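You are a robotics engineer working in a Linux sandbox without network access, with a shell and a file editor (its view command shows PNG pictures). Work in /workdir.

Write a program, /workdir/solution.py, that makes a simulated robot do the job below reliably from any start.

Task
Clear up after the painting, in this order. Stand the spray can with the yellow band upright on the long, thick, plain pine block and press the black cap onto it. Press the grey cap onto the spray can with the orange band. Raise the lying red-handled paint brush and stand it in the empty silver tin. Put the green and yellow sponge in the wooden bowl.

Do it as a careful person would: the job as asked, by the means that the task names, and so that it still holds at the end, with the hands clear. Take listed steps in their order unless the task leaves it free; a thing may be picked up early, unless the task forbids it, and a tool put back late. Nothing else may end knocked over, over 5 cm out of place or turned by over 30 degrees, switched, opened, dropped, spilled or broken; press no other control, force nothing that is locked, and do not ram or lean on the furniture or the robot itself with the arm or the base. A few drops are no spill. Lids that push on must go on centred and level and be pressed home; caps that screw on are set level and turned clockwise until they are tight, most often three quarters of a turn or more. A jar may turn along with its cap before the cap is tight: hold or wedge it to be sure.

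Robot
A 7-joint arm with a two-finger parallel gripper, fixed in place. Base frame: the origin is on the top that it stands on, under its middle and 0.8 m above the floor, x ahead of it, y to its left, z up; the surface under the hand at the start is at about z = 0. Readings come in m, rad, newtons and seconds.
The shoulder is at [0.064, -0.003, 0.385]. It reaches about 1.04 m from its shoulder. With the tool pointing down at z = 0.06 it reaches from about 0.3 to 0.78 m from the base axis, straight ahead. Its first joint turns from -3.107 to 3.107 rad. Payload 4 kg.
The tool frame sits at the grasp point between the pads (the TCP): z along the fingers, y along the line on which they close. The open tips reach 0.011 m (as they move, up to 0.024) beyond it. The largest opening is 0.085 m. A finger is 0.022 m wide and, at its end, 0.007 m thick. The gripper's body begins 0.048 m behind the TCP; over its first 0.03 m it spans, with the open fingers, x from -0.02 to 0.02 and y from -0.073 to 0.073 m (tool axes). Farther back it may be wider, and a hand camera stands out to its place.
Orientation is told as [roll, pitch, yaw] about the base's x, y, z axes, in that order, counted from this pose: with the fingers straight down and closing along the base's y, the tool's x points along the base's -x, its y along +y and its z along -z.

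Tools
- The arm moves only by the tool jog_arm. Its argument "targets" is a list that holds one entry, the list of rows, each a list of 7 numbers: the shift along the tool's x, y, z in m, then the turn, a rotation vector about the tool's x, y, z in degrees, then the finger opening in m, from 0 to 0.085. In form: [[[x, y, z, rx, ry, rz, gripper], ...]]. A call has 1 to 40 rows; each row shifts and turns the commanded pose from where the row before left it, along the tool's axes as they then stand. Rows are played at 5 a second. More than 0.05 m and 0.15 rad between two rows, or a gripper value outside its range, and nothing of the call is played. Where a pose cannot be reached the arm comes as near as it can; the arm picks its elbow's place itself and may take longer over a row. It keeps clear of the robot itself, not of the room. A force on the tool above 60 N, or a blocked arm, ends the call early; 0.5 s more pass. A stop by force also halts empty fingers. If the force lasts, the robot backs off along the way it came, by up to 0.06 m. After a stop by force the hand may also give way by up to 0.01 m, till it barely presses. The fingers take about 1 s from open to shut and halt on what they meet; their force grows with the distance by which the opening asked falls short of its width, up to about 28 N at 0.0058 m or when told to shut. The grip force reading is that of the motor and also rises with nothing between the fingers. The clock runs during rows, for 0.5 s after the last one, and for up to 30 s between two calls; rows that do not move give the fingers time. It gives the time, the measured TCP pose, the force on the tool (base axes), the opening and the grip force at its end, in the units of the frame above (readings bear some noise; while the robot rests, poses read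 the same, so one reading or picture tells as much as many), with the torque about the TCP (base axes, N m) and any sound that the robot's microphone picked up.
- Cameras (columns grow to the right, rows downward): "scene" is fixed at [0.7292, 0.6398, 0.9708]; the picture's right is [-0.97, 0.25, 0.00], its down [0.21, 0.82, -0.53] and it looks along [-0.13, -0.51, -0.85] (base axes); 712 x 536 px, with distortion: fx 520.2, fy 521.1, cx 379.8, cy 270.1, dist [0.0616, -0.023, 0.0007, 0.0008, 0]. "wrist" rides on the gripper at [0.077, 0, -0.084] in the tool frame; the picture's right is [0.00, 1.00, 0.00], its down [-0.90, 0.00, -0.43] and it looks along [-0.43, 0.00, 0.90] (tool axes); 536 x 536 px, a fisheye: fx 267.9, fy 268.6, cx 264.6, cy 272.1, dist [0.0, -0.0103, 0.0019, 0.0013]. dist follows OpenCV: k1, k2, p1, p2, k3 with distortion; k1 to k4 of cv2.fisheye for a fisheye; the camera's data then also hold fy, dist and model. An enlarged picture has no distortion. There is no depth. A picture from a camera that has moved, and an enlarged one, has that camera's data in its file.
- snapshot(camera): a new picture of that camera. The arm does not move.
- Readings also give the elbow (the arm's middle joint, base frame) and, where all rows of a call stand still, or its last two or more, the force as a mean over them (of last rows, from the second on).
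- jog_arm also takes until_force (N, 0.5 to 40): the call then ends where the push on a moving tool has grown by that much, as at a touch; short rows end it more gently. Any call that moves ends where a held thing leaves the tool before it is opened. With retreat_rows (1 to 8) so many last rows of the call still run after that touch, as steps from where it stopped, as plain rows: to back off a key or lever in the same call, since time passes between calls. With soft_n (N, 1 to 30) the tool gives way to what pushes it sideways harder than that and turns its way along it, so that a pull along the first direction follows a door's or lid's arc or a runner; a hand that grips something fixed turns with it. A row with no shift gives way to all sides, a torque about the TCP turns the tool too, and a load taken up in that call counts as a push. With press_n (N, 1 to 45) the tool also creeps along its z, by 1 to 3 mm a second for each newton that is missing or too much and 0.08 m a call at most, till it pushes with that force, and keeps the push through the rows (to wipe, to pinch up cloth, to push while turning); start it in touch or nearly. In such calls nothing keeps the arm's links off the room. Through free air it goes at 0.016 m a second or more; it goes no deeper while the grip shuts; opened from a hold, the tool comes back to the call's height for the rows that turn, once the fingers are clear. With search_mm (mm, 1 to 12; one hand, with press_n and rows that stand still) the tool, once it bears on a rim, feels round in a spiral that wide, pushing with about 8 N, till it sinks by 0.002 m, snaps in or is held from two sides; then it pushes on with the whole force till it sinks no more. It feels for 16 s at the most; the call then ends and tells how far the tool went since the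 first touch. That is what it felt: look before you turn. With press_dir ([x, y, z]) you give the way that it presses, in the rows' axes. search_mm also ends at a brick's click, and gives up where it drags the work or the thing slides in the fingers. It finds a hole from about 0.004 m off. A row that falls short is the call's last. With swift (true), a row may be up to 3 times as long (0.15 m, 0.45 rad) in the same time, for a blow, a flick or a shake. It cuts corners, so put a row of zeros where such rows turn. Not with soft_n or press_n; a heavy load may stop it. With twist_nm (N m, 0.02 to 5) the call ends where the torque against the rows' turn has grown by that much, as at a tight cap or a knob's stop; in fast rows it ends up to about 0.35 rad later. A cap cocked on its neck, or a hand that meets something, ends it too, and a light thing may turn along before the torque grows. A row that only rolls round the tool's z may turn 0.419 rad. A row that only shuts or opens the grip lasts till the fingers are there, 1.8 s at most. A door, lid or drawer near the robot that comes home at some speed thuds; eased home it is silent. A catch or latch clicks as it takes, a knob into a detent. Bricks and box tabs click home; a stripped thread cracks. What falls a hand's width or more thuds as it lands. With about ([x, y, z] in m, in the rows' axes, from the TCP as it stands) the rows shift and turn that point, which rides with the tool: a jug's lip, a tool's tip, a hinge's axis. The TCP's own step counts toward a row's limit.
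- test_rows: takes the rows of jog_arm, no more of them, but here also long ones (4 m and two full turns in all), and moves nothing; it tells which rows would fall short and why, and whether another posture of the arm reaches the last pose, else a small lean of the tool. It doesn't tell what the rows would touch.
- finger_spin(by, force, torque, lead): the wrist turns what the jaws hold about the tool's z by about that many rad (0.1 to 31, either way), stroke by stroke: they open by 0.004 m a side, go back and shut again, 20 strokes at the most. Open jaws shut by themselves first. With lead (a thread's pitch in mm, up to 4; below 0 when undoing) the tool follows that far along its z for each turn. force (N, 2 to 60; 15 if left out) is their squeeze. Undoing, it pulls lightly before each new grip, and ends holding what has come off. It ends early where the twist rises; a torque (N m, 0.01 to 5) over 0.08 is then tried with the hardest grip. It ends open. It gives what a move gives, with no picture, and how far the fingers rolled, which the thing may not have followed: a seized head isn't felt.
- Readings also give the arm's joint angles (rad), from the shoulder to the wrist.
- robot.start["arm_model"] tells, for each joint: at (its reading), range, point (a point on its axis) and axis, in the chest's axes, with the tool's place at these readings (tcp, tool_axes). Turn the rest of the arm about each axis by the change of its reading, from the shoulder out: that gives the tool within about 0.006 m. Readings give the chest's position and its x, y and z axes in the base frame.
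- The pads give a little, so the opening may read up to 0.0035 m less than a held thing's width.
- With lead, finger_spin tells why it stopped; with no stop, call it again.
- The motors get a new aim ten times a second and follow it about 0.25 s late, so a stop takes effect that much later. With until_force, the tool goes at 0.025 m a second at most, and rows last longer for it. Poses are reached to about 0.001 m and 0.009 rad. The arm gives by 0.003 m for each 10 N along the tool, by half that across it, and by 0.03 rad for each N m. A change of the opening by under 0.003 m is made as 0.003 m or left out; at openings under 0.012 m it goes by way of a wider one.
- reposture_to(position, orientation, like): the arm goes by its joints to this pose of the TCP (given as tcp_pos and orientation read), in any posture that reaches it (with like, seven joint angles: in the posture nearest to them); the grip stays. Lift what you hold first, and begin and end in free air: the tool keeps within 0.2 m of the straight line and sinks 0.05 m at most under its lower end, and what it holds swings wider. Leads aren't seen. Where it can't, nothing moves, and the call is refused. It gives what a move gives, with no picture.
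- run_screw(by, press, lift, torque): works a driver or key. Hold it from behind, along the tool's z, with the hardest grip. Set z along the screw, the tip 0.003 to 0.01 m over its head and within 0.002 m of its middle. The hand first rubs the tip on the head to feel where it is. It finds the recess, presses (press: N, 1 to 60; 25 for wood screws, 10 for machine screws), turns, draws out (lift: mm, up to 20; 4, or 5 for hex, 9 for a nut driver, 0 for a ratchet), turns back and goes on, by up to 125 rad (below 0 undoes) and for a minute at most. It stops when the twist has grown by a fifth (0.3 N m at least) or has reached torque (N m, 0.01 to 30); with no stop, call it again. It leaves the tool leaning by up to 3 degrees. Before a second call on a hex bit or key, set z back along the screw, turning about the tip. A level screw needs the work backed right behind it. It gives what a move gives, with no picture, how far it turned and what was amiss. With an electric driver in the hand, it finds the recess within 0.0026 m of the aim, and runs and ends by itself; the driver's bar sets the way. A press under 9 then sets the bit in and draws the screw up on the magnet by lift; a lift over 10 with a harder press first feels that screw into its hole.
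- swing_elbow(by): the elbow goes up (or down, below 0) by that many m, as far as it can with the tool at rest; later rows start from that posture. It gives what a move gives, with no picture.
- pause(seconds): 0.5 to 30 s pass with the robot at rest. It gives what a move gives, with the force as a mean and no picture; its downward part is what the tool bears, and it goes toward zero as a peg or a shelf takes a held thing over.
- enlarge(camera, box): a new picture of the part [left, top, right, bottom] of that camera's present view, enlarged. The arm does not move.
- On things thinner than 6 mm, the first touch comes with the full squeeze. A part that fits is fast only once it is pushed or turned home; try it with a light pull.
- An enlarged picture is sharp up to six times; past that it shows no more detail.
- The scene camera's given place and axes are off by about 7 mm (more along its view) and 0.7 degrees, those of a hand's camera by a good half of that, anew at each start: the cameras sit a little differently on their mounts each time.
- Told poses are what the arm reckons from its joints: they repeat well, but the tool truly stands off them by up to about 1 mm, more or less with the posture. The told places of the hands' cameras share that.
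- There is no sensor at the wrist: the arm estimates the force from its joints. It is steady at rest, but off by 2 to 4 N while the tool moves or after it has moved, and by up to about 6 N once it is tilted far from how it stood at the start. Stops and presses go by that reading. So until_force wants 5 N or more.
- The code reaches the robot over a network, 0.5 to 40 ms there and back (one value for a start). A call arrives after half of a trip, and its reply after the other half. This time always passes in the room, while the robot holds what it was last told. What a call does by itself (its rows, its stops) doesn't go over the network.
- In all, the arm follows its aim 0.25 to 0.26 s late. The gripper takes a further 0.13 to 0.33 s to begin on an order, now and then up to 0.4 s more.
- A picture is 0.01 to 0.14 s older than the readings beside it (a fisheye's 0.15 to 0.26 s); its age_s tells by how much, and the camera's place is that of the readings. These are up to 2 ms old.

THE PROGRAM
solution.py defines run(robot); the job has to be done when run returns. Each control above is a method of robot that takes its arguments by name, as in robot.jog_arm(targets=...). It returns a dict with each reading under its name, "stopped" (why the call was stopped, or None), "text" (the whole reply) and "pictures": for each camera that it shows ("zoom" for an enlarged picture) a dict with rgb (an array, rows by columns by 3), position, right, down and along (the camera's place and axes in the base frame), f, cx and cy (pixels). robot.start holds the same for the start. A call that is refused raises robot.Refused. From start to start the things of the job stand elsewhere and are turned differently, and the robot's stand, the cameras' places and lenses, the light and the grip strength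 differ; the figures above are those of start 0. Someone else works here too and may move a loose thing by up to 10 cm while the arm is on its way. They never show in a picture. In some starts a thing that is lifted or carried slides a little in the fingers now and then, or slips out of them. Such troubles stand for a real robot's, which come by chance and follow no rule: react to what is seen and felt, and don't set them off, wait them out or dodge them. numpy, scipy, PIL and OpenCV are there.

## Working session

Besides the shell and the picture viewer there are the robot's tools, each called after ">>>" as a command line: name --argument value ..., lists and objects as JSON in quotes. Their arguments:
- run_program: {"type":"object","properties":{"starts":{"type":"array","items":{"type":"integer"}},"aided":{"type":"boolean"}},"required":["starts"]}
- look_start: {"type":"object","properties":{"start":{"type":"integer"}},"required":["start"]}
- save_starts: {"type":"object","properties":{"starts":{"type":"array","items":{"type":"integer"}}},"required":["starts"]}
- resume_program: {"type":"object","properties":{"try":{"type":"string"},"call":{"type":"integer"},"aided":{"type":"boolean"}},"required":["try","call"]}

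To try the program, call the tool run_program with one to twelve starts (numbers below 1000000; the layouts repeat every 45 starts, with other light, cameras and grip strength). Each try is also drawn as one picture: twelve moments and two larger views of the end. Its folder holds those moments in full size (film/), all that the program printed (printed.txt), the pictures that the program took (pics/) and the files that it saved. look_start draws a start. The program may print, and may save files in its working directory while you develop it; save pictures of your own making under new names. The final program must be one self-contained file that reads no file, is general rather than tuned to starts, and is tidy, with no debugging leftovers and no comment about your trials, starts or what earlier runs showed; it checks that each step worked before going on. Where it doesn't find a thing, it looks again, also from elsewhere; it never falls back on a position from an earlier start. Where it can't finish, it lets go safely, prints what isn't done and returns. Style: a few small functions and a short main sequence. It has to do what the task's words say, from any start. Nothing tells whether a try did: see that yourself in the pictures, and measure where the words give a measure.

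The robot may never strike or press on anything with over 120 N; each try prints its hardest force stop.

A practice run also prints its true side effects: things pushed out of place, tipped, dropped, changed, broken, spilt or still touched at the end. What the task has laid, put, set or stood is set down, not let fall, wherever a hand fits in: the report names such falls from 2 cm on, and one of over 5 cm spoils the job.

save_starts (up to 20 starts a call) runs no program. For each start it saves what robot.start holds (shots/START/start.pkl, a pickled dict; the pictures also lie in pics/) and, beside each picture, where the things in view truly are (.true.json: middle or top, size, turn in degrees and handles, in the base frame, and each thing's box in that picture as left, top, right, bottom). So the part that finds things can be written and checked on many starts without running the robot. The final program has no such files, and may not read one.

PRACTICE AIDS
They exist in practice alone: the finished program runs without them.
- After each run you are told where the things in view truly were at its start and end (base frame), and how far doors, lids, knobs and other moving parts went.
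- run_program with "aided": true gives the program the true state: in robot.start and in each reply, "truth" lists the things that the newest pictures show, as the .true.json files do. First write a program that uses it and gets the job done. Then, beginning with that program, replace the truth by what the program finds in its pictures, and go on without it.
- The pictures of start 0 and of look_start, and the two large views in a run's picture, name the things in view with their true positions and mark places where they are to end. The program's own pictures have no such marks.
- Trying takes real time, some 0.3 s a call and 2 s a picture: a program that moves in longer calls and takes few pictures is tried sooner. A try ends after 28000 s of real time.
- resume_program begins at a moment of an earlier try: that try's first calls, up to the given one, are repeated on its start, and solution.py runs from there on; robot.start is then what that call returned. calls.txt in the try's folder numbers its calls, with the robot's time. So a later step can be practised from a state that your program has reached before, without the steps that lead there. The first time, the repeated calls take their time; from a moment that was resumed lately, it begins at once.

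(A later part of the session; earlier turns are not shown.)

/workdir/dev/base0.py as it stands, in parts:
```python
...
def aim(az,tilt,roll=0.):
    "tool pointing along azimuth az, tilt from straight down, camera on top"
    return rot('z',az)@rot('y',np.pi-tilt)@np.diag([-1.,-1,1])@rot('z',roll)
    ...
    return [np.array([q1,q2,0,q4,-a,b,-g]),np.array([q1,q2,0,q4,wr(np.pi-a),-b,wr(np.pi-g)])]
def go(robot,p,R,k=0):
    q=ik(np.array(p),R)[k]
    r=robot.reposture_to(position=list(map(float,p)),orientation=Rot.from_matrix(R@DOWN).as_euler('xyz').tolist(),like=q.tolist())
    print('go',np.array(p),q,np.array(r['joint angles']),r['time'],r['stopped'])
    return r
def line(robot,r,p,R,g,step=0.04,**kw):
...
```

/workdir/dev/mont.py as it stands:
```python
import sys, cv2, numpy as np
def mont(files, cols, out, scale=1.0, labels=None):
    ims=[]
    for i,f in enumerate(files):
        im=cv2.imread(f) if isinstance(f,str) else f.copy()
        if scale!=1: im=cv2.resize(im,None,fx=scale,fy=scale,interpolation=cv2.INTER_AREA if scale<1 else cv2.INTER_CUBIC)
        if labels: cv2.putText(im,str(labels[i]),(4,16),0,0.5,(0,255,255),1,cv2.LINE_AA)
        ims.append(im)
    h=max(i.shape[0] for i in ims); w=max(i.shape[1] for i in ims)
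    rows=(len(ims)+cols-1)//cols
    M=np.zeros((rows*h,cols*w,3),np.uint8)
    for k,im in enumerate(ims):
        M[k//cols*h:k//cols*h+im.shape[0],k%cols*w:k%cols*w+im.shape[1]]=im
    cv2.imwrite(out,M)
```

View /workdir/view/a.png

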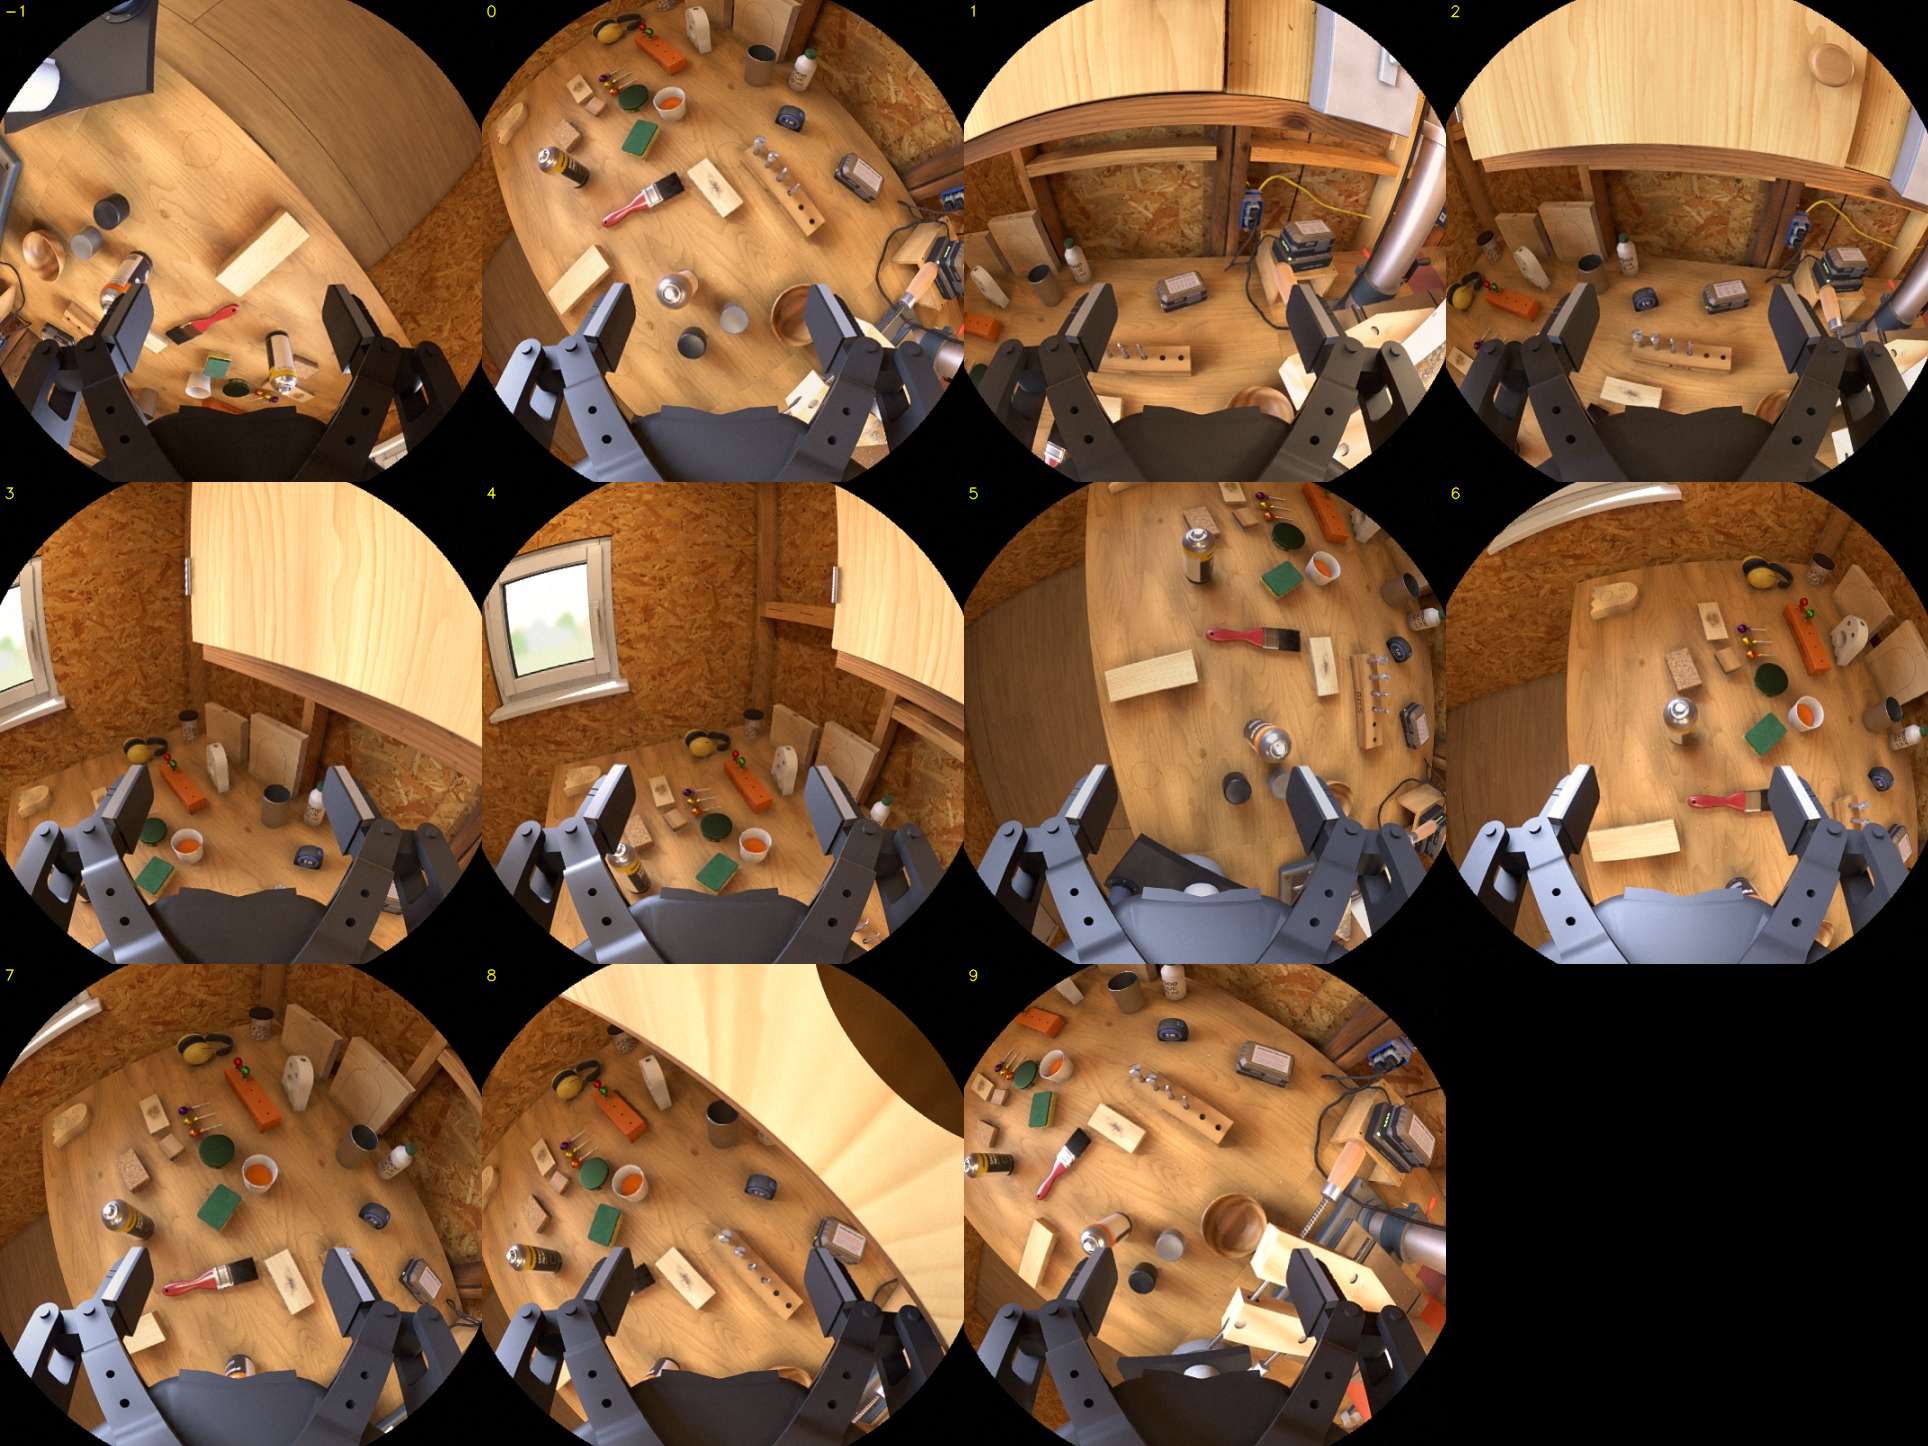

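```bash
cd /workdir; cat > dev/st0.py <<'E'
import pickle, numpy as np, cv2, time
from scipy.spatial.transform import Rotation as Rot
from scipy import ndimage as ndi
np.set_printoptions(precision=4,suppress=True,linewidth=200)
class View:
    def __init__(s,pic):
        s.rgb=pic['rgb'];s.o=np.array(pic['position'],float)
        s.A=Rot.from_matrix(np.c_[pic['right'],pic['down'],pic['along']]).as_matrix()
        s.f=np.array([pic['f'],pic.get('fy',pic['f'])]);s.c=np.array([pic['cx'],pic['cy']]);s.k=np.array(pic.get('dist',[0]*5));s.fish=pic.get('model')=='fisheye'
    def pix(s,d):
        d=d@s.A
        r=np.hypot(d[...,0],d[...,1])+1e-9;t=np.arctan2(r,d[...,2]);t2=t*t
        k=s.k;td=t*(1+t2*(k[0]+t2*(k[1]+t2*(k[2]+t2*k[3]))))
        return d[...,:2]*(td/r)[...,None]*s.f+s.c
D=pickle.load(open('runs/005_start0/survey.pkl','rb'))
V=[View(v['pic']) for v in D['views']]
def grippermask():
    m=np.zeros((536,536),np.uint8);cv2.circle(m,(265,272),280,1,-1)
    L=np.array([(0,400),(50,368),(100,368),(140,308),(168,308),(175,350),(160,410),(172,444),(268,444),(268,536),(0,536)])
    cv2.fillPoly(m,[L,np.c_[536-L[:,0],L[:,1]]],0);return m
M=grippermask()
def stereo(a,b,F=260):
    e=b.o-a.o;B=np.linalg.norm(e);e/=B
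    z=a.A[:,2]+b.A[:,2];z-=e*(z@e);z/=np.linalg.norm(z);y=np.cross(z,e)
    lon=np.arange(-1.9,1.3,1/F);lat=np.arange(-1.1,1.1,1/F)
    d=np.sin(lon)[None,:,None]*e+np.cos(lon)[None,:,None]*(np.cos(lat)[:,None,None]*z+np.sin(lat)[:,None,None]*y)
    ims=[];ms=[]
    for v in (a,b):
        p=v.pix(d).astype(np.float32)
        g=cv2.remap(v.rgb,p,None,cv2.INTER_LINEAR);m=cv2.remap(M,p,None,cv2.INTER_NEAREST)
        l=np.log(cv2.cvtColor(g,cv2.COLOR_RGB2GRAY).astype(np.float32)+10)
        ims.append((np.clip(128+250*(l-cv2.GaussianBlur(l,(0,0),4)),0,255)*m).astype(np.uint8));ms.append(m)
        if v is a: col=g
    sg=cv2.StereoSGBM_create(0,160,5,P1=200,P2=1600,disp12MaxDiff=1,uniquenessRatio=12,speckleWindowSize=150,speckleRange=1,mode=cv2.STEREO_SGBM_MODE_HH)
    dp=sg.compute(*ims)/16
    ii,jj=np.nonzero((dp>4)&(ms[0]>0))
    ok=ms[1][ii,np.clip((jj-dp[ii,jj]).astype(int),0,None)]>0;ii,jj=ii[ok],jj[ok]
    ang=dp[ii,jj]/F;rng=B*np.cos(lon[jj]-ang)/np.sin(ang)
    return a.o+d[ii,jj]*rng[:,None],col[ii,jj],dp,ims
if __name__=='__main__':
    P=[];C=[]
    for i,j in [(1,2),(3,4),(6,7),(7,8),(0,9),(0,5)]:
        t=time.time();p,c,dp,ims=stereo(V[i],V[j]);print(i,j,len(p),time.time()-t,np.linalg.norm(V[i].o-V[j].o));P.append(p);C.append(c)
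    P=np.concatenate(P);C=np.concatenate(C)
    Q=P@Rot.from_euler('z',-45,degrees=True).as_matrix()  # room frame
    def draw(u,v,w,sel,rng):
        im=np.zeros((int((rng[3]-rng[2])*500),int((rng[1]-rng[0])*500),3),np.uint8)
        x=((u-rng[0])*500).astype(int);y=((rng[3]-v)*500).astype(int);ok=sel&(x>=0)&(y>=0)&(x<im.shape[1])&(y<im.shape[0])
        o=np.argsort(w[ok]);col=cv2.applyColorMap(np.clip(Q[ok,2][o]/0.8*255+20,0,255).astype(np.uint8),cv2.COLORMAP_TURBO)[:,0]
        im[y[ok][o],x[ok][o]]=col
        for g in np.arange(-1,1.5,.1):
            xx=int((g-rng[0])*500);yy=int((rng[3]-g)*500)
            if 0<=xx<im.shape[1]: im[::4,xx]=150;cv2.putText(im,f'{g:.1f}',(xx,12),0,.4,(255,255,255))
            if 0<=yy<im.shape[0]: im[yy,::4]=150;cv2.putText(im,f'{g:.1f}',(0,yy),0,.4,(255,255,255))
        return im
    a=draw(Q[:,0],Q[:,1],Q[:,2],Q[:,2]>-.05,(-.3,1.1,-.5,1.3));b=draw(Q[:,0],Q[:,2],Q[:,1],(Q[:,1]<1)&(Q[:,1]>.1),(-.3,1.1,-.1,1.1))
    from mont import mont;mont([a,b],2,'view/a.png')
E
python3 dev/st0.py
```

```text
1 2 122063 0.4725940227508545 0.1067264728171975
3 4 99984 0.27368855476379395 0.13077862975272372
6 7 121680 0.26088786125183105 0.19574641759174036
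7 8 84305 0.27986836433410645 0.19481357755556974
0 9 128920 0.2627897262573242 0.14793545890015683
0 5 100817 0.2560439109802246 0.24286864762665433
```

View /workdir/view/a.png

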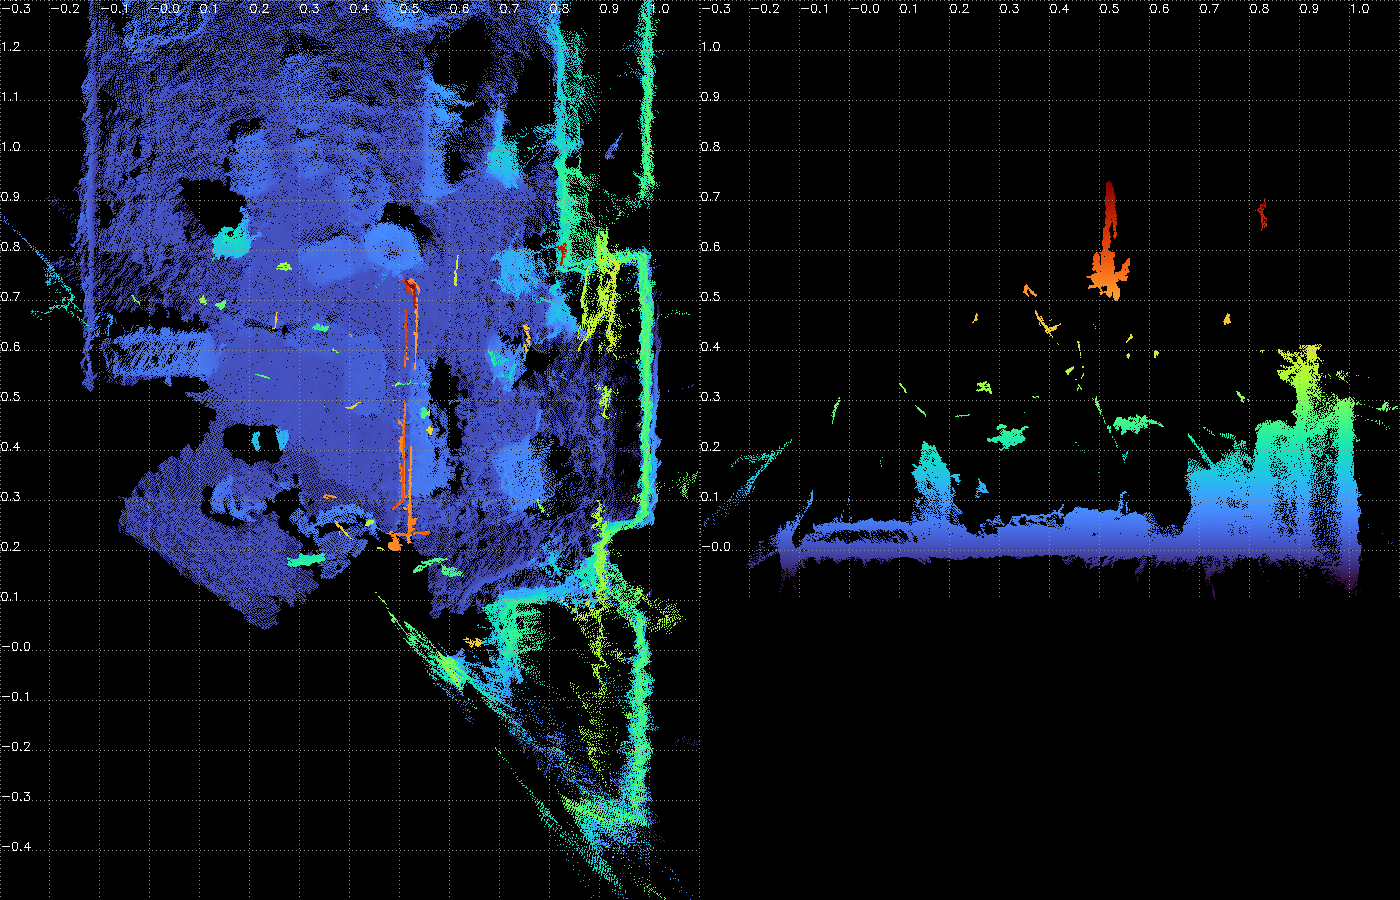

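```bash
cd /workdir; cat >> dev/base0.py <<'E'
def grip(robot,g,n=4):
    r=robot.jog_arm(targets=[[[0,0,0,0,0,0,g]]*n]); print('grip',g,r['opening'],r['grasp_force'],r['ft_force'],r['stopped'],r['time']); return r
def extra(r): print('   ',{k:v for k,v in r.items() if k not in('text','truth','pictures','time','orientation','joint angles','elbow','chest position','chest axes',"joints allow a turn about the tool's z of")})
def azof(p): return np.arctan2(p[1],p[0]-0.06)
def zoom(robot,p,half=0.12):
    s=robot.start['pictures']['scene'];d=np.array(p)-s['position'];z=d@s['along']
    u=s['cx']+s['f']*(d@s['right'])/z;v=s['cy']+s['f']*(d@s['down'])/z;h=s['f']*half/z
    return robot.enlarge(camera='scene',box=[int(max(0,u-h*1.3)),int(max(0,v-h)),int(min(712,u+h*1.3)),int(min(536,v+h))])
def truth(r,names=('black','lid','gray','paint','sponge')):
    for t in r.get('truth',[]):
        if t['name'].startswith(names): print('      T',{k:v for k,v in t.items() if k not in('box','size')})
Z=np.array([0,0,1.])
E
cat dev/base0.py > solution.py; cat >> solution.py <<'E'
def run(robot):
    snap=lambda c='wrist':(robot.pause(seconds=0.5),truth(robot.snapshot(camera=c)))
    c=np.array([0.699,0.458,0.125]); R=aim(azof(c),1.05)
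    r=go(robot,c-0.12*R[:,2]+0.1*Z,R)
    r=line(robot,r,c-0.12*R[:,2],R,0.085); snap()
    r=line(robot,r,c,R,0.085); snap()
    r=grip(robot,0); extra(r); snap()
    r=line(robot,r,c+0.1*Z,R,0); extra(r); snap(); zoom(robot,c+0.05*Z,0.15)
    b=np.array([0.429,0.397,0.125+0.038]); R=aim(azof(b),1.05)
    r=line(robot,r,b+0.06*Z,R,0); snap()
    r=line(robot,r,b+0.01*Z,R,0)
    r=line(robot,r,b-0.01*Z,R,0,step=0.002,until_force=5); extra(r)
    r=grip(robot,0.085)
    r=line(robot,r,b-0.12*R[:,2],R,0.085); snap()
    r=line(robot,r,b-0.12*R[:,2]+0.15*Z,R,0.085)
    l=np.array([0.332,0.092,0.033]); R=aim(azof(l)+0.3,0)
    r=go(robot,l+0.27*Z,R)
    r=line(robot,r,l+0.1*Z,R,0.085); snap()
    r=line(robot,r,l,R,0.085); snap()
    r=grip(robot,0); extra(r); snap()
    r=line(robot,r,l+0.25*Z,R,0); snap()
    t=np.array([0.429,0.397,0.28]); R=aim(azof(t),0)
    r=line(robot,r,t,R,0); snap(); zoom(robot,t-0.05*Z,0.1)
    r=line(robot,r,t-0.09*Z,R,0,step=0.003,until_force=6); extra(r); snap(); zoom(robot,t-0.05*Z,0.1)
    for f in (10,20,30,40):
        r=robot.jog_arm(targets=[[[0,0,0,0,0,0,0]]*8],press_n=f); extra(r); truth(robot.snapshot(camera='scene'),('lid','black'))
    zoom(robot,t-0.05*Z,0.1); snap()
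    r=grip(robot,0.085)
    r=line(robot,r,t+0.05*Z,R,0.085); snap(); zoom(robot,t-0.05*Z,0.1)
E
```

```text
(no output)
```

>>> run_program --starts '[0]' --aided true

```text
start 0: the program ran to its end; ended at 82 s after 61 calls; force stops 0; side effects: primer spray tipped; primer spray was pushed out of place; picture: runs/006_start0/film.png
truly, at the start (base frame, m): black spray paint can middle [0.699, 0.458, 0.089], turned 22.0 degrees; pine offcut middle [0.429, 0.397, 0.019], turned -43.0 degrees; gray primer spray can middle [0.465, 0.127, 0.089], turned 159.0 degrees; paint brush middle [0.64, 0.258, 0.008], turned -56.0 degrees; brush tin middle [1.057, 0.009, 0.055], turned 133.0 degrees; sponge middle [0.805, 0.29, 0.016]; wooden candy bowl middle [0.428, -0.138, 0.031], turned -44.0 degrees; lid middle [0.332, 0.092, 0.026], turned -135.0 degrees
truly, at the end (base frame, m): black spray paint can middle [0.701, 0.458, 0.089], turned 26.0 degrees; pine offcut middle [0.429, 0.397, 0.019], turned -43.0 degrees; gray primer spray can middle [0.493, -0.01, 0.033], turned -165.0 degrees; paint brush middle [0.64, 0.258, 0.008], turned -56.0 degrees; brush tin middle [1.057, 0.009, 0.055], turned 133.0 degrees; sponge middle [0.805, 0.29, 0.016]; wooden candy bowl middle [0.428, -0.138, 0.031], turned -44.0 degrees; lid middle [0.433, 0.402, 0.064], turned -121.0 degrees
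truly, parts that move: sanding drawer slides from 0 (shut) to 360 (open) mm: 0 at the start, 0 to 0 on the way, 0 at the end; front clamp handle turns from -288 (shut) to 3600 (open) degrees: -0 at the start, -0 to -0 on the way, -0 at the end; handscrew jaw slides from -4 (shut) to 50 (open) mm: -0 at the start, -0 to -0 on the way, -0 at the end
z': [0.0, 0.179]}
      T {'name': 'lid', 'centre': [0.43, 0.398, 0.064], 'yaw': -124.0, 'tilt': 0, 'foot_top_z': [0.038, 0.09]}
      T {'name': 'lid', 'centre': [0.403, 0.007, 0.026], 'yaw': -135.0, 'tilt': 0, 'foot_top_z': [0.0, 0.052]}
    {'stopped': None, 'tcp_pos': [0.4333, 0.4026, 0.0566], 'ft_force': [-4.5, -6.4, 39.9], 'mean force': [-2.83, -4.43, 28.96], 'wrist_torque': [0.47, 0.97, 0.44], 'opening': 0.0655, 'grasp_force': 27.4}
      T {'name': 'black spray paint can', 'centre': [0.701, 0.458, 0.089], 'yaw': 26.0, 'tilt': 0, 'foot_top_z': [0.0, 0.179]}
      T {'name': 'lid', 'centre': [0.433, 0.402, 0.064], 'yaw': -121.0, 'tilt': 0, 'foot_top_z': [0.038, 0.09]}
      T {'name': 'lid', 'centre': [0.403, 0.007, 0.026], 'yaw': -135.0, 'tilt': 0, 'foot_top_z': [0.0, 0.052]}
      T {'name': 'black spray paint can', 'centre': [0.701, 0.458, 0.089], 'yaw': 26.0, 'tilt': 0, 'foot_top_z': [0.0, 0.179]}
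      T {'name': 'gray primer spray can', 'centre': [0.493, -0.01, 0.033], 'yaw': -165.0, 'tilt': 90, 'foot_top_z': [-0.008, 0.074]}
      T {'name': 'paint brush', 'centre': [0.64, 0.258, 0.008], 'yaw': -56.0, 'tilt': 0, 'foot_top_z': [0.0, 0.017], 'handles': [[0.604, 0.311, 0.008]]}
      T {'name': 'sponge', 'centre': [0.805, 0.29, 0.016], 'corners': [[0.84, 0.249, 0.003], [0.856, 0.307, 0.017], [0.769, 0.331, 0.029], [0.753, 0.273, 0.003]], 'top_z': 0.032}
      T {'name': 'lid', 'centre': [0.433, 0.402, 0.064], 'yaw': -121.0, 'tilt': 0, 'foot_top_z': [0.038, 0.09]}
      T {'name': 'lid', 'centre': [0.403, 0.007, 0.026], 'yaw': -135.0, 'tilt': 0, 'foot_top_z': [0.0, 0.052]}
grip 0.085 0.0853 0.0 [0.3, -1.3, -0.8] None 78.7
line [0.429 0.397 0.33 ] [0.4289 0.3953 0.3083] [ 0.744  0.644 -0.136  1.271  0.084  1.251 -0.061] 80.7 None [0.6, 0.9, -1.1] 0.0853 0.0
      T {'name': 'black spray paint can', 'centre': [0.701, 0.458, 0.089], 'yaw': 26.0, 'tilt': 0, 'foot_top_z': [0.0, 0.179]}
      T {'name': 'gray primer spray can', 'centre': [0.493, -0.01, 0.033], 'yaw': -165.0, 'tilt': 90, 'foot_top_z': [-0.008, 0.074]}
      T {'name': 'paint brush', 'centre': [0.64, 0.258, 0.008], 'yaw': -56.0, 'tilt': 0, 'foot_top_z': [0.0, 0.017], 'handles': [[0.604, 0.311, 0.008]]}
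      T {'name': 'sponge', 'centre': [0.805, 0.29, 0.016], 'corners': [[0.84, 0.249, 0.003], [0.856, 0.307, 0.017], [0.769, 0.331, 0.029], [0.753, 0.273, 0.003]], 'top_z': 0.032}
      T {'name': 'lid', 'centre': [0.433, 0.402, 0.064], 'yaw': -121.0, 'tilt': 0, 'foot_top_z': [0.038, 0.09]}
```

```bash
cd /workdir; grep -v "  T " runs/006_start0/printed.txt | cut -c1-260 | head -32; python3 - <<'E'
import sys,glob; sys.path.insert(0,'dev')
from mont import mont
f=sorted(glob.glob('runs/006_start0/pics/*wrist*.png'))[1:11]
mont(f,5,'view/a.png',0.7,[x[-13:-10] for x in f])
E
```

```text
go [0.6144 0.3974 0.2847] [ 0.6219  0.6723  0.      1.9661  3.1416  0.5468 -3.1416] [ 0.194  0.787 -0.637  1.95   2.704  0.644 -2.423] 13.7 None
line [0.6144 0.3974 0.1847] [0.614  0.3977 0.1842] [ 0.202  1.045 -0.621  1.953  2.887  0.857 -2.471] 14.8 None [0.9, -1.7, -1.7] 0.0853 0.0
line [0.699 0.458 0.125] [0.6994 0.4583 0.1254] [ 0.293  1.239 -0.562  1.541  2.883  0.653 -2.412] 16.9 None [0.2, -1.4, -0.7] 0.0853 0.0
grip 0 0.0655 27.0 [1.0, -1.9, -1.1] None 19.8
    {'stopped': None, 'tcp_pos': [0.6989, 0.4582, 0.1253], 'ft_force': [1.0, -1.9, -1.1], 'mean force': [1.16, -1.66, -0.83], 'wrist_torque': [0.02, 0.13, 0.07], 'opening': 0.0655, 'grasp_force': 27.0}
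line [0.699 0.458 0.225] [0.6995 0.4574 0.2248] [ 0.304  1.019 -0.539  1.585  2.712  0.52  -2.365] 22.2 stopped in row 3: the held thing left the tool; the commanded pose is now the measured one [0.9, -0.9, -1.6] 0.0495 1.0
    {'stopped': 'stopped in row 3: the held thing left the tool; the commanded pose is now the measured one', 'tcp_pos': [0.6995, 0.4574, 0.2248], 'ft_force': [0.9, -0.9, -1.6], 'wrist_torque': [-0.13, -0.07, 0.02], 'opening': 0.0495, 'grasp_force': 1.0, 'stop
line [0.429 0.397 0.223] [0.4293 0.3971 0.2234] [ 0.307  0.927 -0.717  2.416  2.88   1.176 -2.536] 25.1 None [0.6, -1.5, -3.1] 0.0 20.4
line [0.429 0.397 0.173] [0.4282 0.3966 0.172 ] [ 0.34   1.101 -0.649  2.4    2.976  1.319 -2.534] 27.0 None [0.6, -2.7, -1.0] 0.0 20.5
line [0.429 0.397 0.153] [0.4294 0.3971 0.154 ] [ 0.344  1.162 -0.627  2.384  3.018  1.354 -2.52 ] 29.5 None [0.8, -1.0, -1.3] 0.0 20.7
    {'stopped': None, 'tcp_pos': [0.4294, 0.3971, 0.154], 'ft_force': [0.8, -1.0, -1.3], 'wrist_torque': [0.11, 0.22, -0.01], 'opening': 0.0, 'grasp_force': 20.7}
grip 0.085 0.0853 0.0 [0.8, -1.0, -1.3] None 32.0
line [0.3581 0.3208 0.2227] [0.3999 0.3654 0.1822] [ 0.122  1.361 -1.025  2.531  2.89   1.555 -2.122] 34.0 None [0.4, -1.3, -3.8] 0.0853 0.1
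line [0.3581 0.3208 0.3727] [0.4005 0.3652 0.1841] [ 0.086  1.428 -1.108  2.529  2.871  1.581 -2.019] 35.9 None [1.0, -1.3, -3.4] 0.0853 0.1
go [0.332 0.092 0.303] [ 0.3262  0.09    0.      2.1355 -0.      0.916   0.3   ] [ 0.262  0.093 -0.068  2.133  0.012  0.916  0.293] 44.8 None
line [0.332 0.092 0.133] [0.3319 0.0929 0.1328] [ 0.309  0.531 -0.016  2.368  0.016  0.246  0.283] 46.3 None [0.8, 0.6, 0.3] 0.0853 0.1
line [0.332 0.092 0.033] [0.3321 0.0917 0.0332] [ 0.325  0.873  0.005  2.382  0.024 -0.115  0.279] 48.6 None [2.5, -0.7, 0.1] 0.0853 0.1
grip 0 0.0653 27.4 [2.3, -0.8, 0.3] None 51.7
    {'stopped': None, 'tcp_pos': [0.3322, 0.0917, 0.0337], 'ft_force': [2.3, -0.8, 0.3], 'mean force': [2.33, -0.72, 0.41], 'wrist_torque': [0.1, 0.41, -0.17], 'opening': 0.0653, 'grasp_force': 27.4}
line [0.332 0.092 0.283] [0.3309 0.0923 0.2836] [ 0.281  0.122 -0.044  2.176  0.003  0.84   0.297] 54.8 None [0.3, -0.7, -0.1] 0.0653 26.9
line [0.429 0.397 0.28 ] [0.4289 0.397  0.2784] [ 0.754  0.663 -0.122  1.339  0.087  1.148 -0.065] 58.2 None [-0.4, -0.8, -1.3] 0.0653 28.0
line [0.429 0.397 0.19 ] [0.4285 0.3969 0.1914] [ 0.754  0.764 -0.115  1.454  0.101  0.925 -0.077] 65.8 None [0.7, -1.2, 0.6] 0.0653 27.1
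    {'stopped': None, 'tcp_pos': [0.4285, 0.3969, 0.1914], 'ft_force': [0.7, -1.2, 0.6], 'wrist_torque': [0.03, 0.17, -0.12], 'opening': 0.0653, 'grasp_force': 27.1}
    {'stopped': None, 'tcp_pos': [0.4292, 0.3974, 0.1599], 'ft_force': [0.9, -0.8, 0.1], 'mean force': [1.31, -0.19, -0.22], 'wrist_torque': [-0.02, 0.14, -0.15], 'opening': 0.0653, 'grasp_force': 27.2}
    {'stopped': None, 'tcp_pos': [0.4292, 0.3972, 0.1122], 'ft_force': [0.5, -0.1, -0.4], 'mean force': [0.62, -0.07, -0.45], 'wrist_torque': [0.02, 0.29, -0.16], 'opening': 0.0653, 'grasp_force': 27.3}
    {'stopped': None, 'tcp_pos': [0.4299, 0.3983, 0.0718], 'ft_force': [-1.8, -3.1, 12.4], 'mean force': [0.24, -0.9, 2.28], 'wrist_torque': [-0.25, 0.24, -0.05], 'opening': 0.0653, 'grasp_force': 27.3}
    {'stopped': None, 'tcp_pos': [0.4333, 0.4026, 0.0566], 'ft_force': [-4.5, -6.4, 39.9], 'mean force': [-2.83, -4.43, 28.96], 'wrist_torque': [0.47, 0.97, 0.44], 'opening': 0.0655, 'grasp_force': 27.4}
grip 0.085 0.0853 0.0 [0.3, -1.3, -0.8] None 78.7
line [0.429 0.397 0.33 ] [0.4289 0.3953 0.3083] [ 0.744  0.644 -0.136  1.271  0.084  1.251 -0.061] 80.7 None [0.6, 0.9, -1.1] 0.0853 0.0
```

View /workdir/view/a.png

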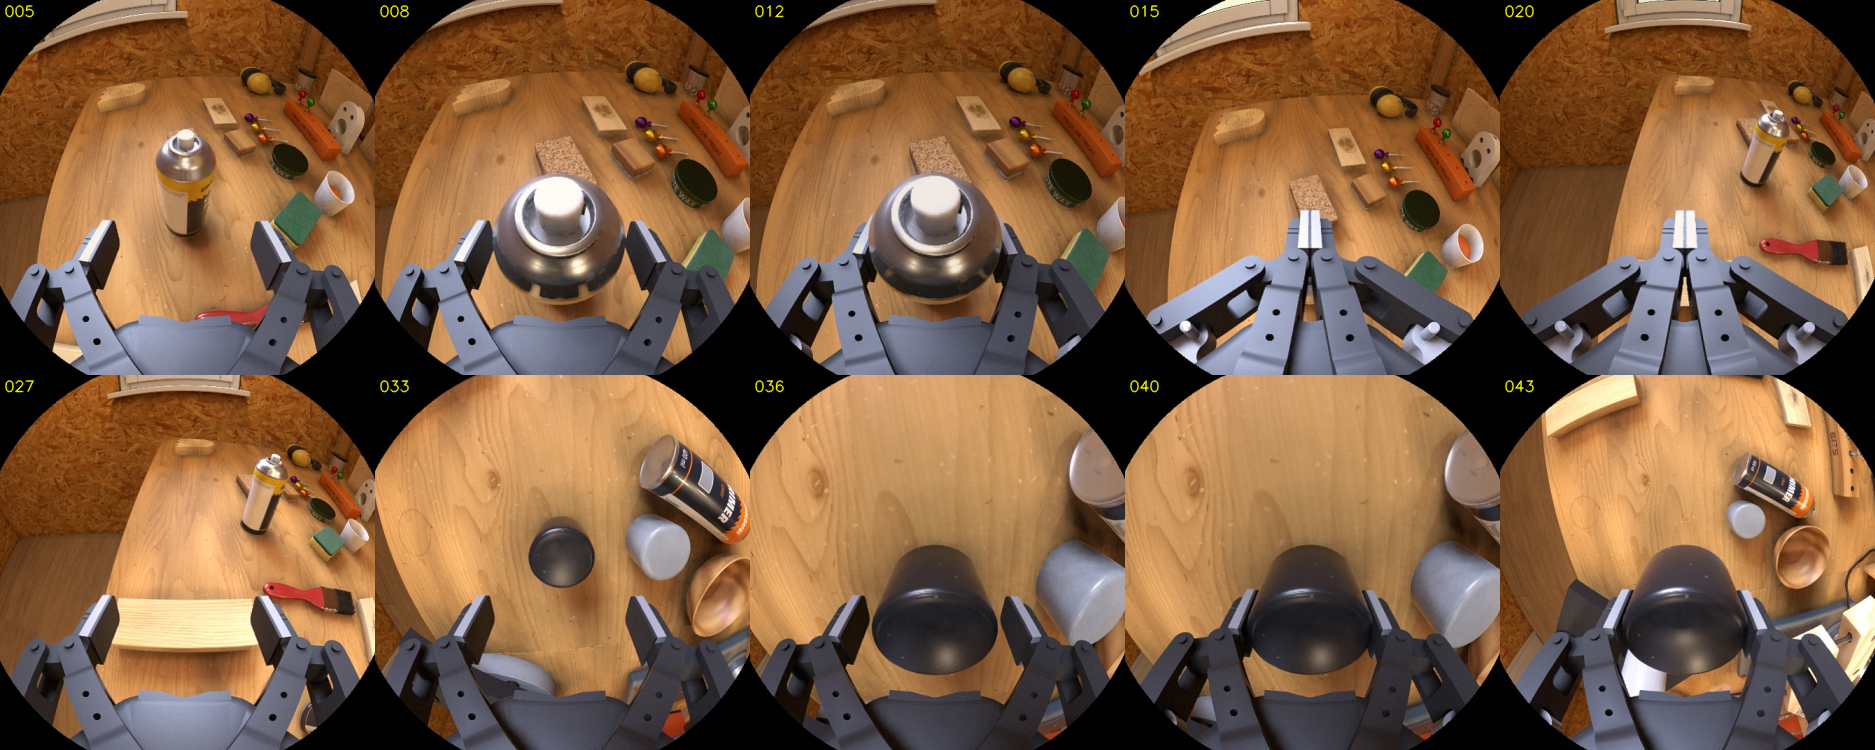

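```bash
cd /workdir; grep -n "black\|^line\|^grip" runs/006_start0/printed.txt | cut -c1-170 | sed -n 1,14p; cat > dev/k1.py <<'E'
import pickle, numpy as np
from scipy.spatial.transform import Rotation as Rot
np.set_printoptions(precision=3,suppress=True,linewidth=200)
d=pickle.load(open('shots/0/start.pkl','rb')); m=d['arm_model'];chest=np.array(d['chest position'])
def fk(q):
    R=np.eye(3);t=np.zeros(3);pts=[];ax=[]
    for i in range(7):
        p=R@np.array(m['point'][i])+t;a=R@np.array(m['axis'][i]);pts.append(p+chest);ax.append(a)
        Q=Rot.from_rotvec(a/np.linalg.norm(a)*(q[i]-m['at'][i])).as_matrix()
        R=Q@R;t=Q@(t-p)+p
    return R@np.array(m['tcp'])+t+chest, R@np.array(m['tool_axes']).T,np.array(pts),np.array(ax)
def sim(q0,q1):
    q=np.array(q0);p0,R0,_,_=fk(q0);p1,R1,_,_=fk(q1);rv=Rot.from_matrix(R1@R0.T).as_rotvec()
    for s in np.linspace(0,1,30):
        for k in range(3):
            p,R,pts,ax=fk(q);J=np.r_[np.cross(ax,p-pts).T,ax.T]
            e=np.r_[p0+s*(p1-p0)-p,Rot.from_matrix(Rot.from_rotvec(rv*s).as_matrix()@R0@R.T).as_rotvec()]
            q=q+J.T@np.linalg.solve(J@J.T+1e-5*np.eye(6),e)
    print(np.array(q0),'\n  real',np.array(q1),'\n  sim ',q)
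sim([0.194,0.787,-0.637,1.95,2.704,0.644,-2.423],[0.202,1.045,-0.621,1.953,2.887,0.857,-2.471])
sim([0.202,1.045,-0.621,1.953,2.887,0.857,-2.471],[0.293,1.239,-0.562,1.541,2.883,0.653,-2.412])
sim([0.304,1.019,-0.539,1.585,2.712,0.52,-2.365],[0.307,0.927,-0.717,2.416,2.88,1.176,-2.536])
sim([0.262,0.093,-0.068,2.133,0.012,0.916,0.293],[0.309,0.531,-0.016,2.368,0.016,0.246,0.283])
sim([0.281,0.122,-0.044,2.176,0.003,0.84,0.297],[0.754,0.663,-0.122,1.339,0.087,1.148,-0.065])
E
python3 dev/k1.py
```

```text
2:line [0.6144 0.3974 0.1847] [0.614  0.3977 0.1842] [ 0.202  1.045 -0.621  1.953  2.887  0.857 -2.471] 14.8 None [0.9, -1.7, -1.7] 0.0853 0.0
3:      T {'name': 'black spray paint can', 'centre': [0.699, 0.458, 0.089], 'yaw': 22.0, 'tilt': 0, 'foot_top_z': [0.0, 0.179]}
8:line [0.699 0.458 0.125] [0.6994 0.4583 0.1254] [ 0.293  1.239 -0.562  1.541  2.883  0.653 -2.412] 16.9 None [0.2, -1.4, -0.7] 0.0853 0.0
9:      T {'name': 'black spray paint can', 'centre': [0.699, 0.458, 0.089], 'yaw': 22.0, 'tilt': 0, 'foot_top_z': [0.0, 0.179]}
14:grip 0 0.0655 27.0 [1.0, -1.9, -1.1] None 19.8
16:      T {'name': 'black spray paint can', 'centre': [0.699, 0.458, 0.089], 'yaw': 22.0, 'tilt': 0, 'foot_top_z': [0.0, 0.179]}
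21:line [0.699 0.458 0.225] [0.6995 0.4574 0.2248] [ 0.304  1.019 -0.539  1.585  2.712  0.52  -2.365] 22.2 stopped in row 3: the held thing left the tool; the commanded p
23:      T {'name': 'black spray paint can', 'centre': [0.701, 0.458, 0.089], 'yaw': 26.0, 'tilt': 0, 'foot_top_z': [0.0, 0.179]}
28:line [0.429 0.397 0.223] [0.4293 0.3971 0.2234] [ 0.307  0.927 -0.717  2.416  2.88   1.176 -2.536] 25.1 None [0.6, -1.5, -3.1] 0.0 20.4
29:      T {'name': 'black spray paint can', 'centre': [0.701, 0.458, 0.089], 'yaw': 26.0, 'tilt': 0, 'foot_top_z': [0.0, 0.179]}
35:line [0.429 0.397 0.173] [0.4282 0.3966 0.172 ] [ 0.34   1.101 -0.649  2.4    2.976  1.319 -2.534] 27.0 None [0.6, -2.7, -1.0] 0.0 20.5
36:line [0.429 0.397 0.153] [0.4294 0.3971 0.154 ] [ 0.344  1.162 -0.627  2.384  3.018  1.354 -2.52 ] 29.5 None [0.8, -1.0, -1.3] 0.0 20.7
38:grip 0.085 0.0853 0.0 [0.8, -1.0, -1.3] None 32.0
39:line [0.3581 0.3208 0.2227] [0.3999 0.3654 0.1822] [ 0.122  1.361 -1.025  2.531  2.89   1.555 -2.122] 34.0 None [0.4, -1.3, -3.8] 0.0853 0.1
[ 0.194  0.787 -0.637  1.95   2.704  0.644 -2.423] 
  real [ 0.202  1.045 -0.621  1.953  2.887  0.857 -2.471] 
  sim  [ 0.201  1.045 -0.622  1.953  2.887  0.857 -2.47 ]
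[ 0.202  1.045 -0.621  1.953  2.887  0.857 -2.471] 
  real [ 0.293  1.239 -0.562  1.541  2.883  0.653 -2.412] 
  sim  [ 0.293  1.239 -0.562  1.541  2.883  0.653 -2.412]
[ 0.304  1.019 -0.539  1.585  2.712  0.52  -2.365] 
  real [ 0.307  0.927 -0.717  2.416  2.88   1.176 -2.536] 
  sim  [ 0.307  0.927 -0.717  2.416  2.88   1.176 -2.536]
[ 0.262  0.093 -0.068  2.133  0.012  0.916  0.293] 
  real [ 0.309  0.531 -0.016  2.368  0.016  0.246  0.283] 
  sim  [ 0.296  0.532 -0.033  2.367  0.052  0.246  0.246]
[ 0.281  0.122 -0.044  2.176  0.003  0.84   0.297] 
  real [ 0.754  0.663 -0.122  1.339  0.087  1.148 -0.065] 
  sim  [ 0.738  0.665 -0.151  1.338  0.106  1.149 -0.08 ]
```

```bash
cd /workdir; sed -i 's/^def go(robot,p,R,k=0):/def go(robot,p,R):/; s/q=ik(np.array(p),R)\[k\]/q=min(ik(np.array(p),R),key=lambda q:abs(q[4]))/' dev/base0.py
cat dev/base0.py > solution.py; cat >> solution.py <<'E'
def where(robot,name,cam='scene'):
    r=robot.snapshot(camera=cam)
    for t in r['truth']:
        if t['name'].startswith(name): print('      T',t['centre'],t['tilt'],t['foot_top_z']); return np.array(t['centre'])
def run(robot):
    snap=lambda c='wrist':(robot.pause(seconds=0.5),truth(robot.snapshot(camera=c),('lid','black')))
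    r=go(robot,[0.45,0.35,0.4],aim(0.7,0.5))
    c=np.array([0.699,0.458,0.11]); R=aim(azof(c),1.05)
    r=line(robot,r,c-0.12*R[:,2]+0.1*Z,R,0.085)
    for k in range(4):
        r=line(robot,r,c-0.12*R[:,2],R,0.085)
        c[:2]=where(robot,'black','wrist')[:2]
        r=line(robot,r,c,R,0.085)
        r=grip(robot,0)
        for h in (0.01,0.02,0.04,0.06,0.1):
            r=line(robot,r,c+h*Z,R,0,step=0.01); where(robot,'black')
            if r['stopped']: break
        if not r['stopped']: break
        r=grip(robot,0.085)
    b=np.array([0.429,0.397,0.11+0.038]); R=aim(azof(b),0.9)
    R=aim(azof(b),1.05)
    r=line(robot,r,b+0.06*Z,R,0); snap()
    r=line(robot,r,b+0.01*Z,R,0)
    r=line(robot,r,b-0.01*Z,R,0,step=0.002,until_force=5); extra(r)
    r=grip(robot,0.085)
    r=line(robot,r,b+0.15*Z,R,0.085); snap()
    r=line(robot,r,b+0.2*Z,aim(azof(b),0),0.085); snap()
    t=where(robot,'black','wrist'); t[2]=0.28
    l=np.array([0.332,0.092,0.033]); R=aim(azof(l)+0.3,0)
    r=line(robot,r,l+0.27*Z,R,0.085)
    for k in range(3):
        r=line(robot,r,l+0.1*Z,R,0.085); snap()
        r=line(robot,r,l,R,0.085)
        r=grip(robot,0)
        r=line(robot,r,l+0.25*Z,R,0,step=0.02)
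        if not r['stopped']: break
        r=grip(robot,0.085)
    R=aim(azof(t),0)
    r=line(robot,r,t,R,0); snap(); zoom(robot,t-0.05*Z,0.1)
    r=line(robot,r,t-0.09*Z,R,0,step=0.003,until_force=6); extra(r); snap(); zoom(robot,t-0.05*Z,0.1)
    for f in (10,20,30,40):
        r=robot.jog_arm(targets=[[[0,0,0,0,0,0,0]]*8],press_n=f); extra(r); truth(robot.snapshot(camera='scene'),('lid','black'))
    zoom(robot,t-0.05*Z,0.1); snap()
    r=grip(robot,0.085)
    r=line(robot,r,t+0.05*Z,R,0.085); snap(); zoom(robot,t-0.05*Z,0.1)
E
```

```text
(no output)
```

>>> run_program --starts '[0]' --aided true

```text
start 0: the program ran to its end; ended at 71 s after 60 calls; force stops 0; side effects: none; picture: runs/007_start0/film.png
truly, at the start (base frame, m): black spray paint can middle [0.699, 0.458, 0.089], turned 22.0 degrees; pine offcut middle [0.429, 0.397, 0.019], turned -43.0 degrees; gray primer spray can middle [0.465, 0.127, 0.089], turned 159.0 degrees; paint brush middle [0.64, 0.258, 0.008], turned -56.0 degrees; brush tin middle [1.057, 0.009, 0.055], turned 133.0 degrees; sponge middle [0.805, 0.29, 0.016]; wooden candy bowl middle [0.428, -0.138, 0.031], turned -44.0 degrees; lid middle [0.332, 0.092, 0.026], turned -135.0 degrees
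truly, at the end (base frame, m): black spray paint can middle [0.429, 0.398, 0.127], turned 37.0 degrees; pine offcut middle [0.429, 0.397, 0.019], turned -43.0 degrees; gray primer spray can middle [0.465, 0.127, 0.089], turned 159.0 degrees; paint brush middle [0.64, 0.258, 0.008], turned -56.0 degrees; brush tin middle [1.057, 0.009, 0.055], turned 133.0 degrees; sponge middle [0.805, 0.29, 0.016]; wooden candy bowl middle [0.428, -0.138, 0.031], turned -44.0 degrees; lid middle [0.429, 0.398, 0.211], turned -122.0 degrees
truly, parts that move: sanding drawer slides from 0 (shut) to 360 (open) mm: 0 at the start, 0 to 0 on the way, 0 at the end; front clamp handle turns from -288 (shut) to 3600 (open) degrees: -0 at the start, -0 to -0 on the way, -0 at the end; handscrew jaw slides from -4 (shut) to 50 (open) mm: -0 at the start, -0 to -0 on the way, -0 at the end
.0, 'tilt': 0, 'foot_top_z': [0.0, 0.052]}
    {'stopped': None, 'tcp_pos': [0.4302, 0.3997, 0.2144], 'ft_force': [-1.9, -4.0, 19.7], 'mean force': [-1.78, -3.53, 18.34], 'wrist_torque': [-0.05, 0.32, 0.01], 'opening': 0.0648, 'grasp_force': 27.5, 'heard': 'snap'}
      T {'name': 'black spray paint can', 'centre': [0.43, 0.399, 0.128], 'yaw': 37.0, 'tilt': 0, 'foot_top_z': [0.038, 0.217]}
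      T {'name': 'lid', 'centre': [0.43, 0.4, 0.211], 'yaw': -122.0, 'tilt': 1, 'foot_top_z': [0.185, 0.237]}
      T {'name': 'lid', 'centre': [0.403, 0.007, 0.026], 'yaw': -135.0, 'tilt': 0, 'foot_top_z': [0.0, 0.052]}
    {'stopped': None, 'tcp_pos': [0.4305, 0.3998, 0.2049], 'ft_force': [-2.5, -5.1, 31.2], 'mean force': [-1.58, -3.8, 25.1], 'wrist_torque': [-0.2, 0.56, 0.0], 'opening': 0.0648, 'grasp_force': 27.9}
      T {'name': 'black spray paint can', 'centre': [0.429, 0.398, 0.127], 'yaw': 37.0, 'tilt': 0, 'foot_top_z': [0.038, 0.217]}
      T {'name': 'lid', 'centre': [0.429, 0.398, 0.211], 'yaw': -122.0, 'tilt': 0, 'foot_top_z': [0.185, 0.237]}
      T {'name': 'lid', 'centre': [0.403, 0.007, 0.026], 'yaw': -135.0, 'tilt': 0, 'foot_top_z': [0.0, 0.052]}
    {'stopped': None, 'tcp_pos': [0.4313, 0.4008, 0.205], 'ft_force': [-4.3, -6.6, 40.7], 'mean force': [-4.0, -6.67, 39.0], 'wrist_torque': [-0.22, 0.63, -0.03], 'opening': 0.0648, 'grasp_force': 27.4}
      T {'name': 'black spray paint can', 'centre': [0.43, 0.399, 0.127], 'yaw': 37.0, 'tilt': 0, 'foot_top_z': [0.038, 0.217]}
      T {'name': 'lid', 'centre': [0.43, 0.399, 0.211], 'yaw': -122.0, 'tilt': 0, 'foot_top_z': [0.185, 0.237]}
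      T {'name': 'lid', 'centre': [0.403, 0.007, 0.026], 'yaw': -135.0, 'tilt': 0, 'foot_top_z': [0.0, 0.052]}
      T {'name': 'black spray paint can', 'centre': [0.43, 0.399, 0.127], 'yaw': 37.0, 'tilt': 0, 'foot_top_z': [0.038, 0.217]}
      T {'name': 'lid', 'centre': [0.43, 0.399, 0.211], 'yaw': -122.0, 'tilt': 0, 'foot_top_z': [0.185, 0.237]}
      T {'name': 'lid', 'centre': [0.403, 0.007, 0.026], 'yaw': -135.0, 'tilt': 0, 'foot_top_z': [0.0, 0.052]}
grip 0.085 0.0853 0.0 [0.8, 0.1, 0.6] None 67.4
line [0.429 0.398 0.33 ] [0.4264 0.397  0.3044] [ 0.838  0.627  0.023  1.306 -0.012  1.211  0.007] 69.5 None [1.0, -0.6, 0.1] 0.0853 0.0
      T {'name': 'black spray paint can', 'centre': [0.429, 0.398, 0.127], 'yaw': 37.0, 'tilt': 0, 'foot_top_z': [0.038, 0.217]}
      T {'name': 'lid', 'centre': [0.429, 0.398, 0.211], 'yaw': -122.0, 'tilt': 0, 'foot_top_z': [0.185, 0.237]}
```

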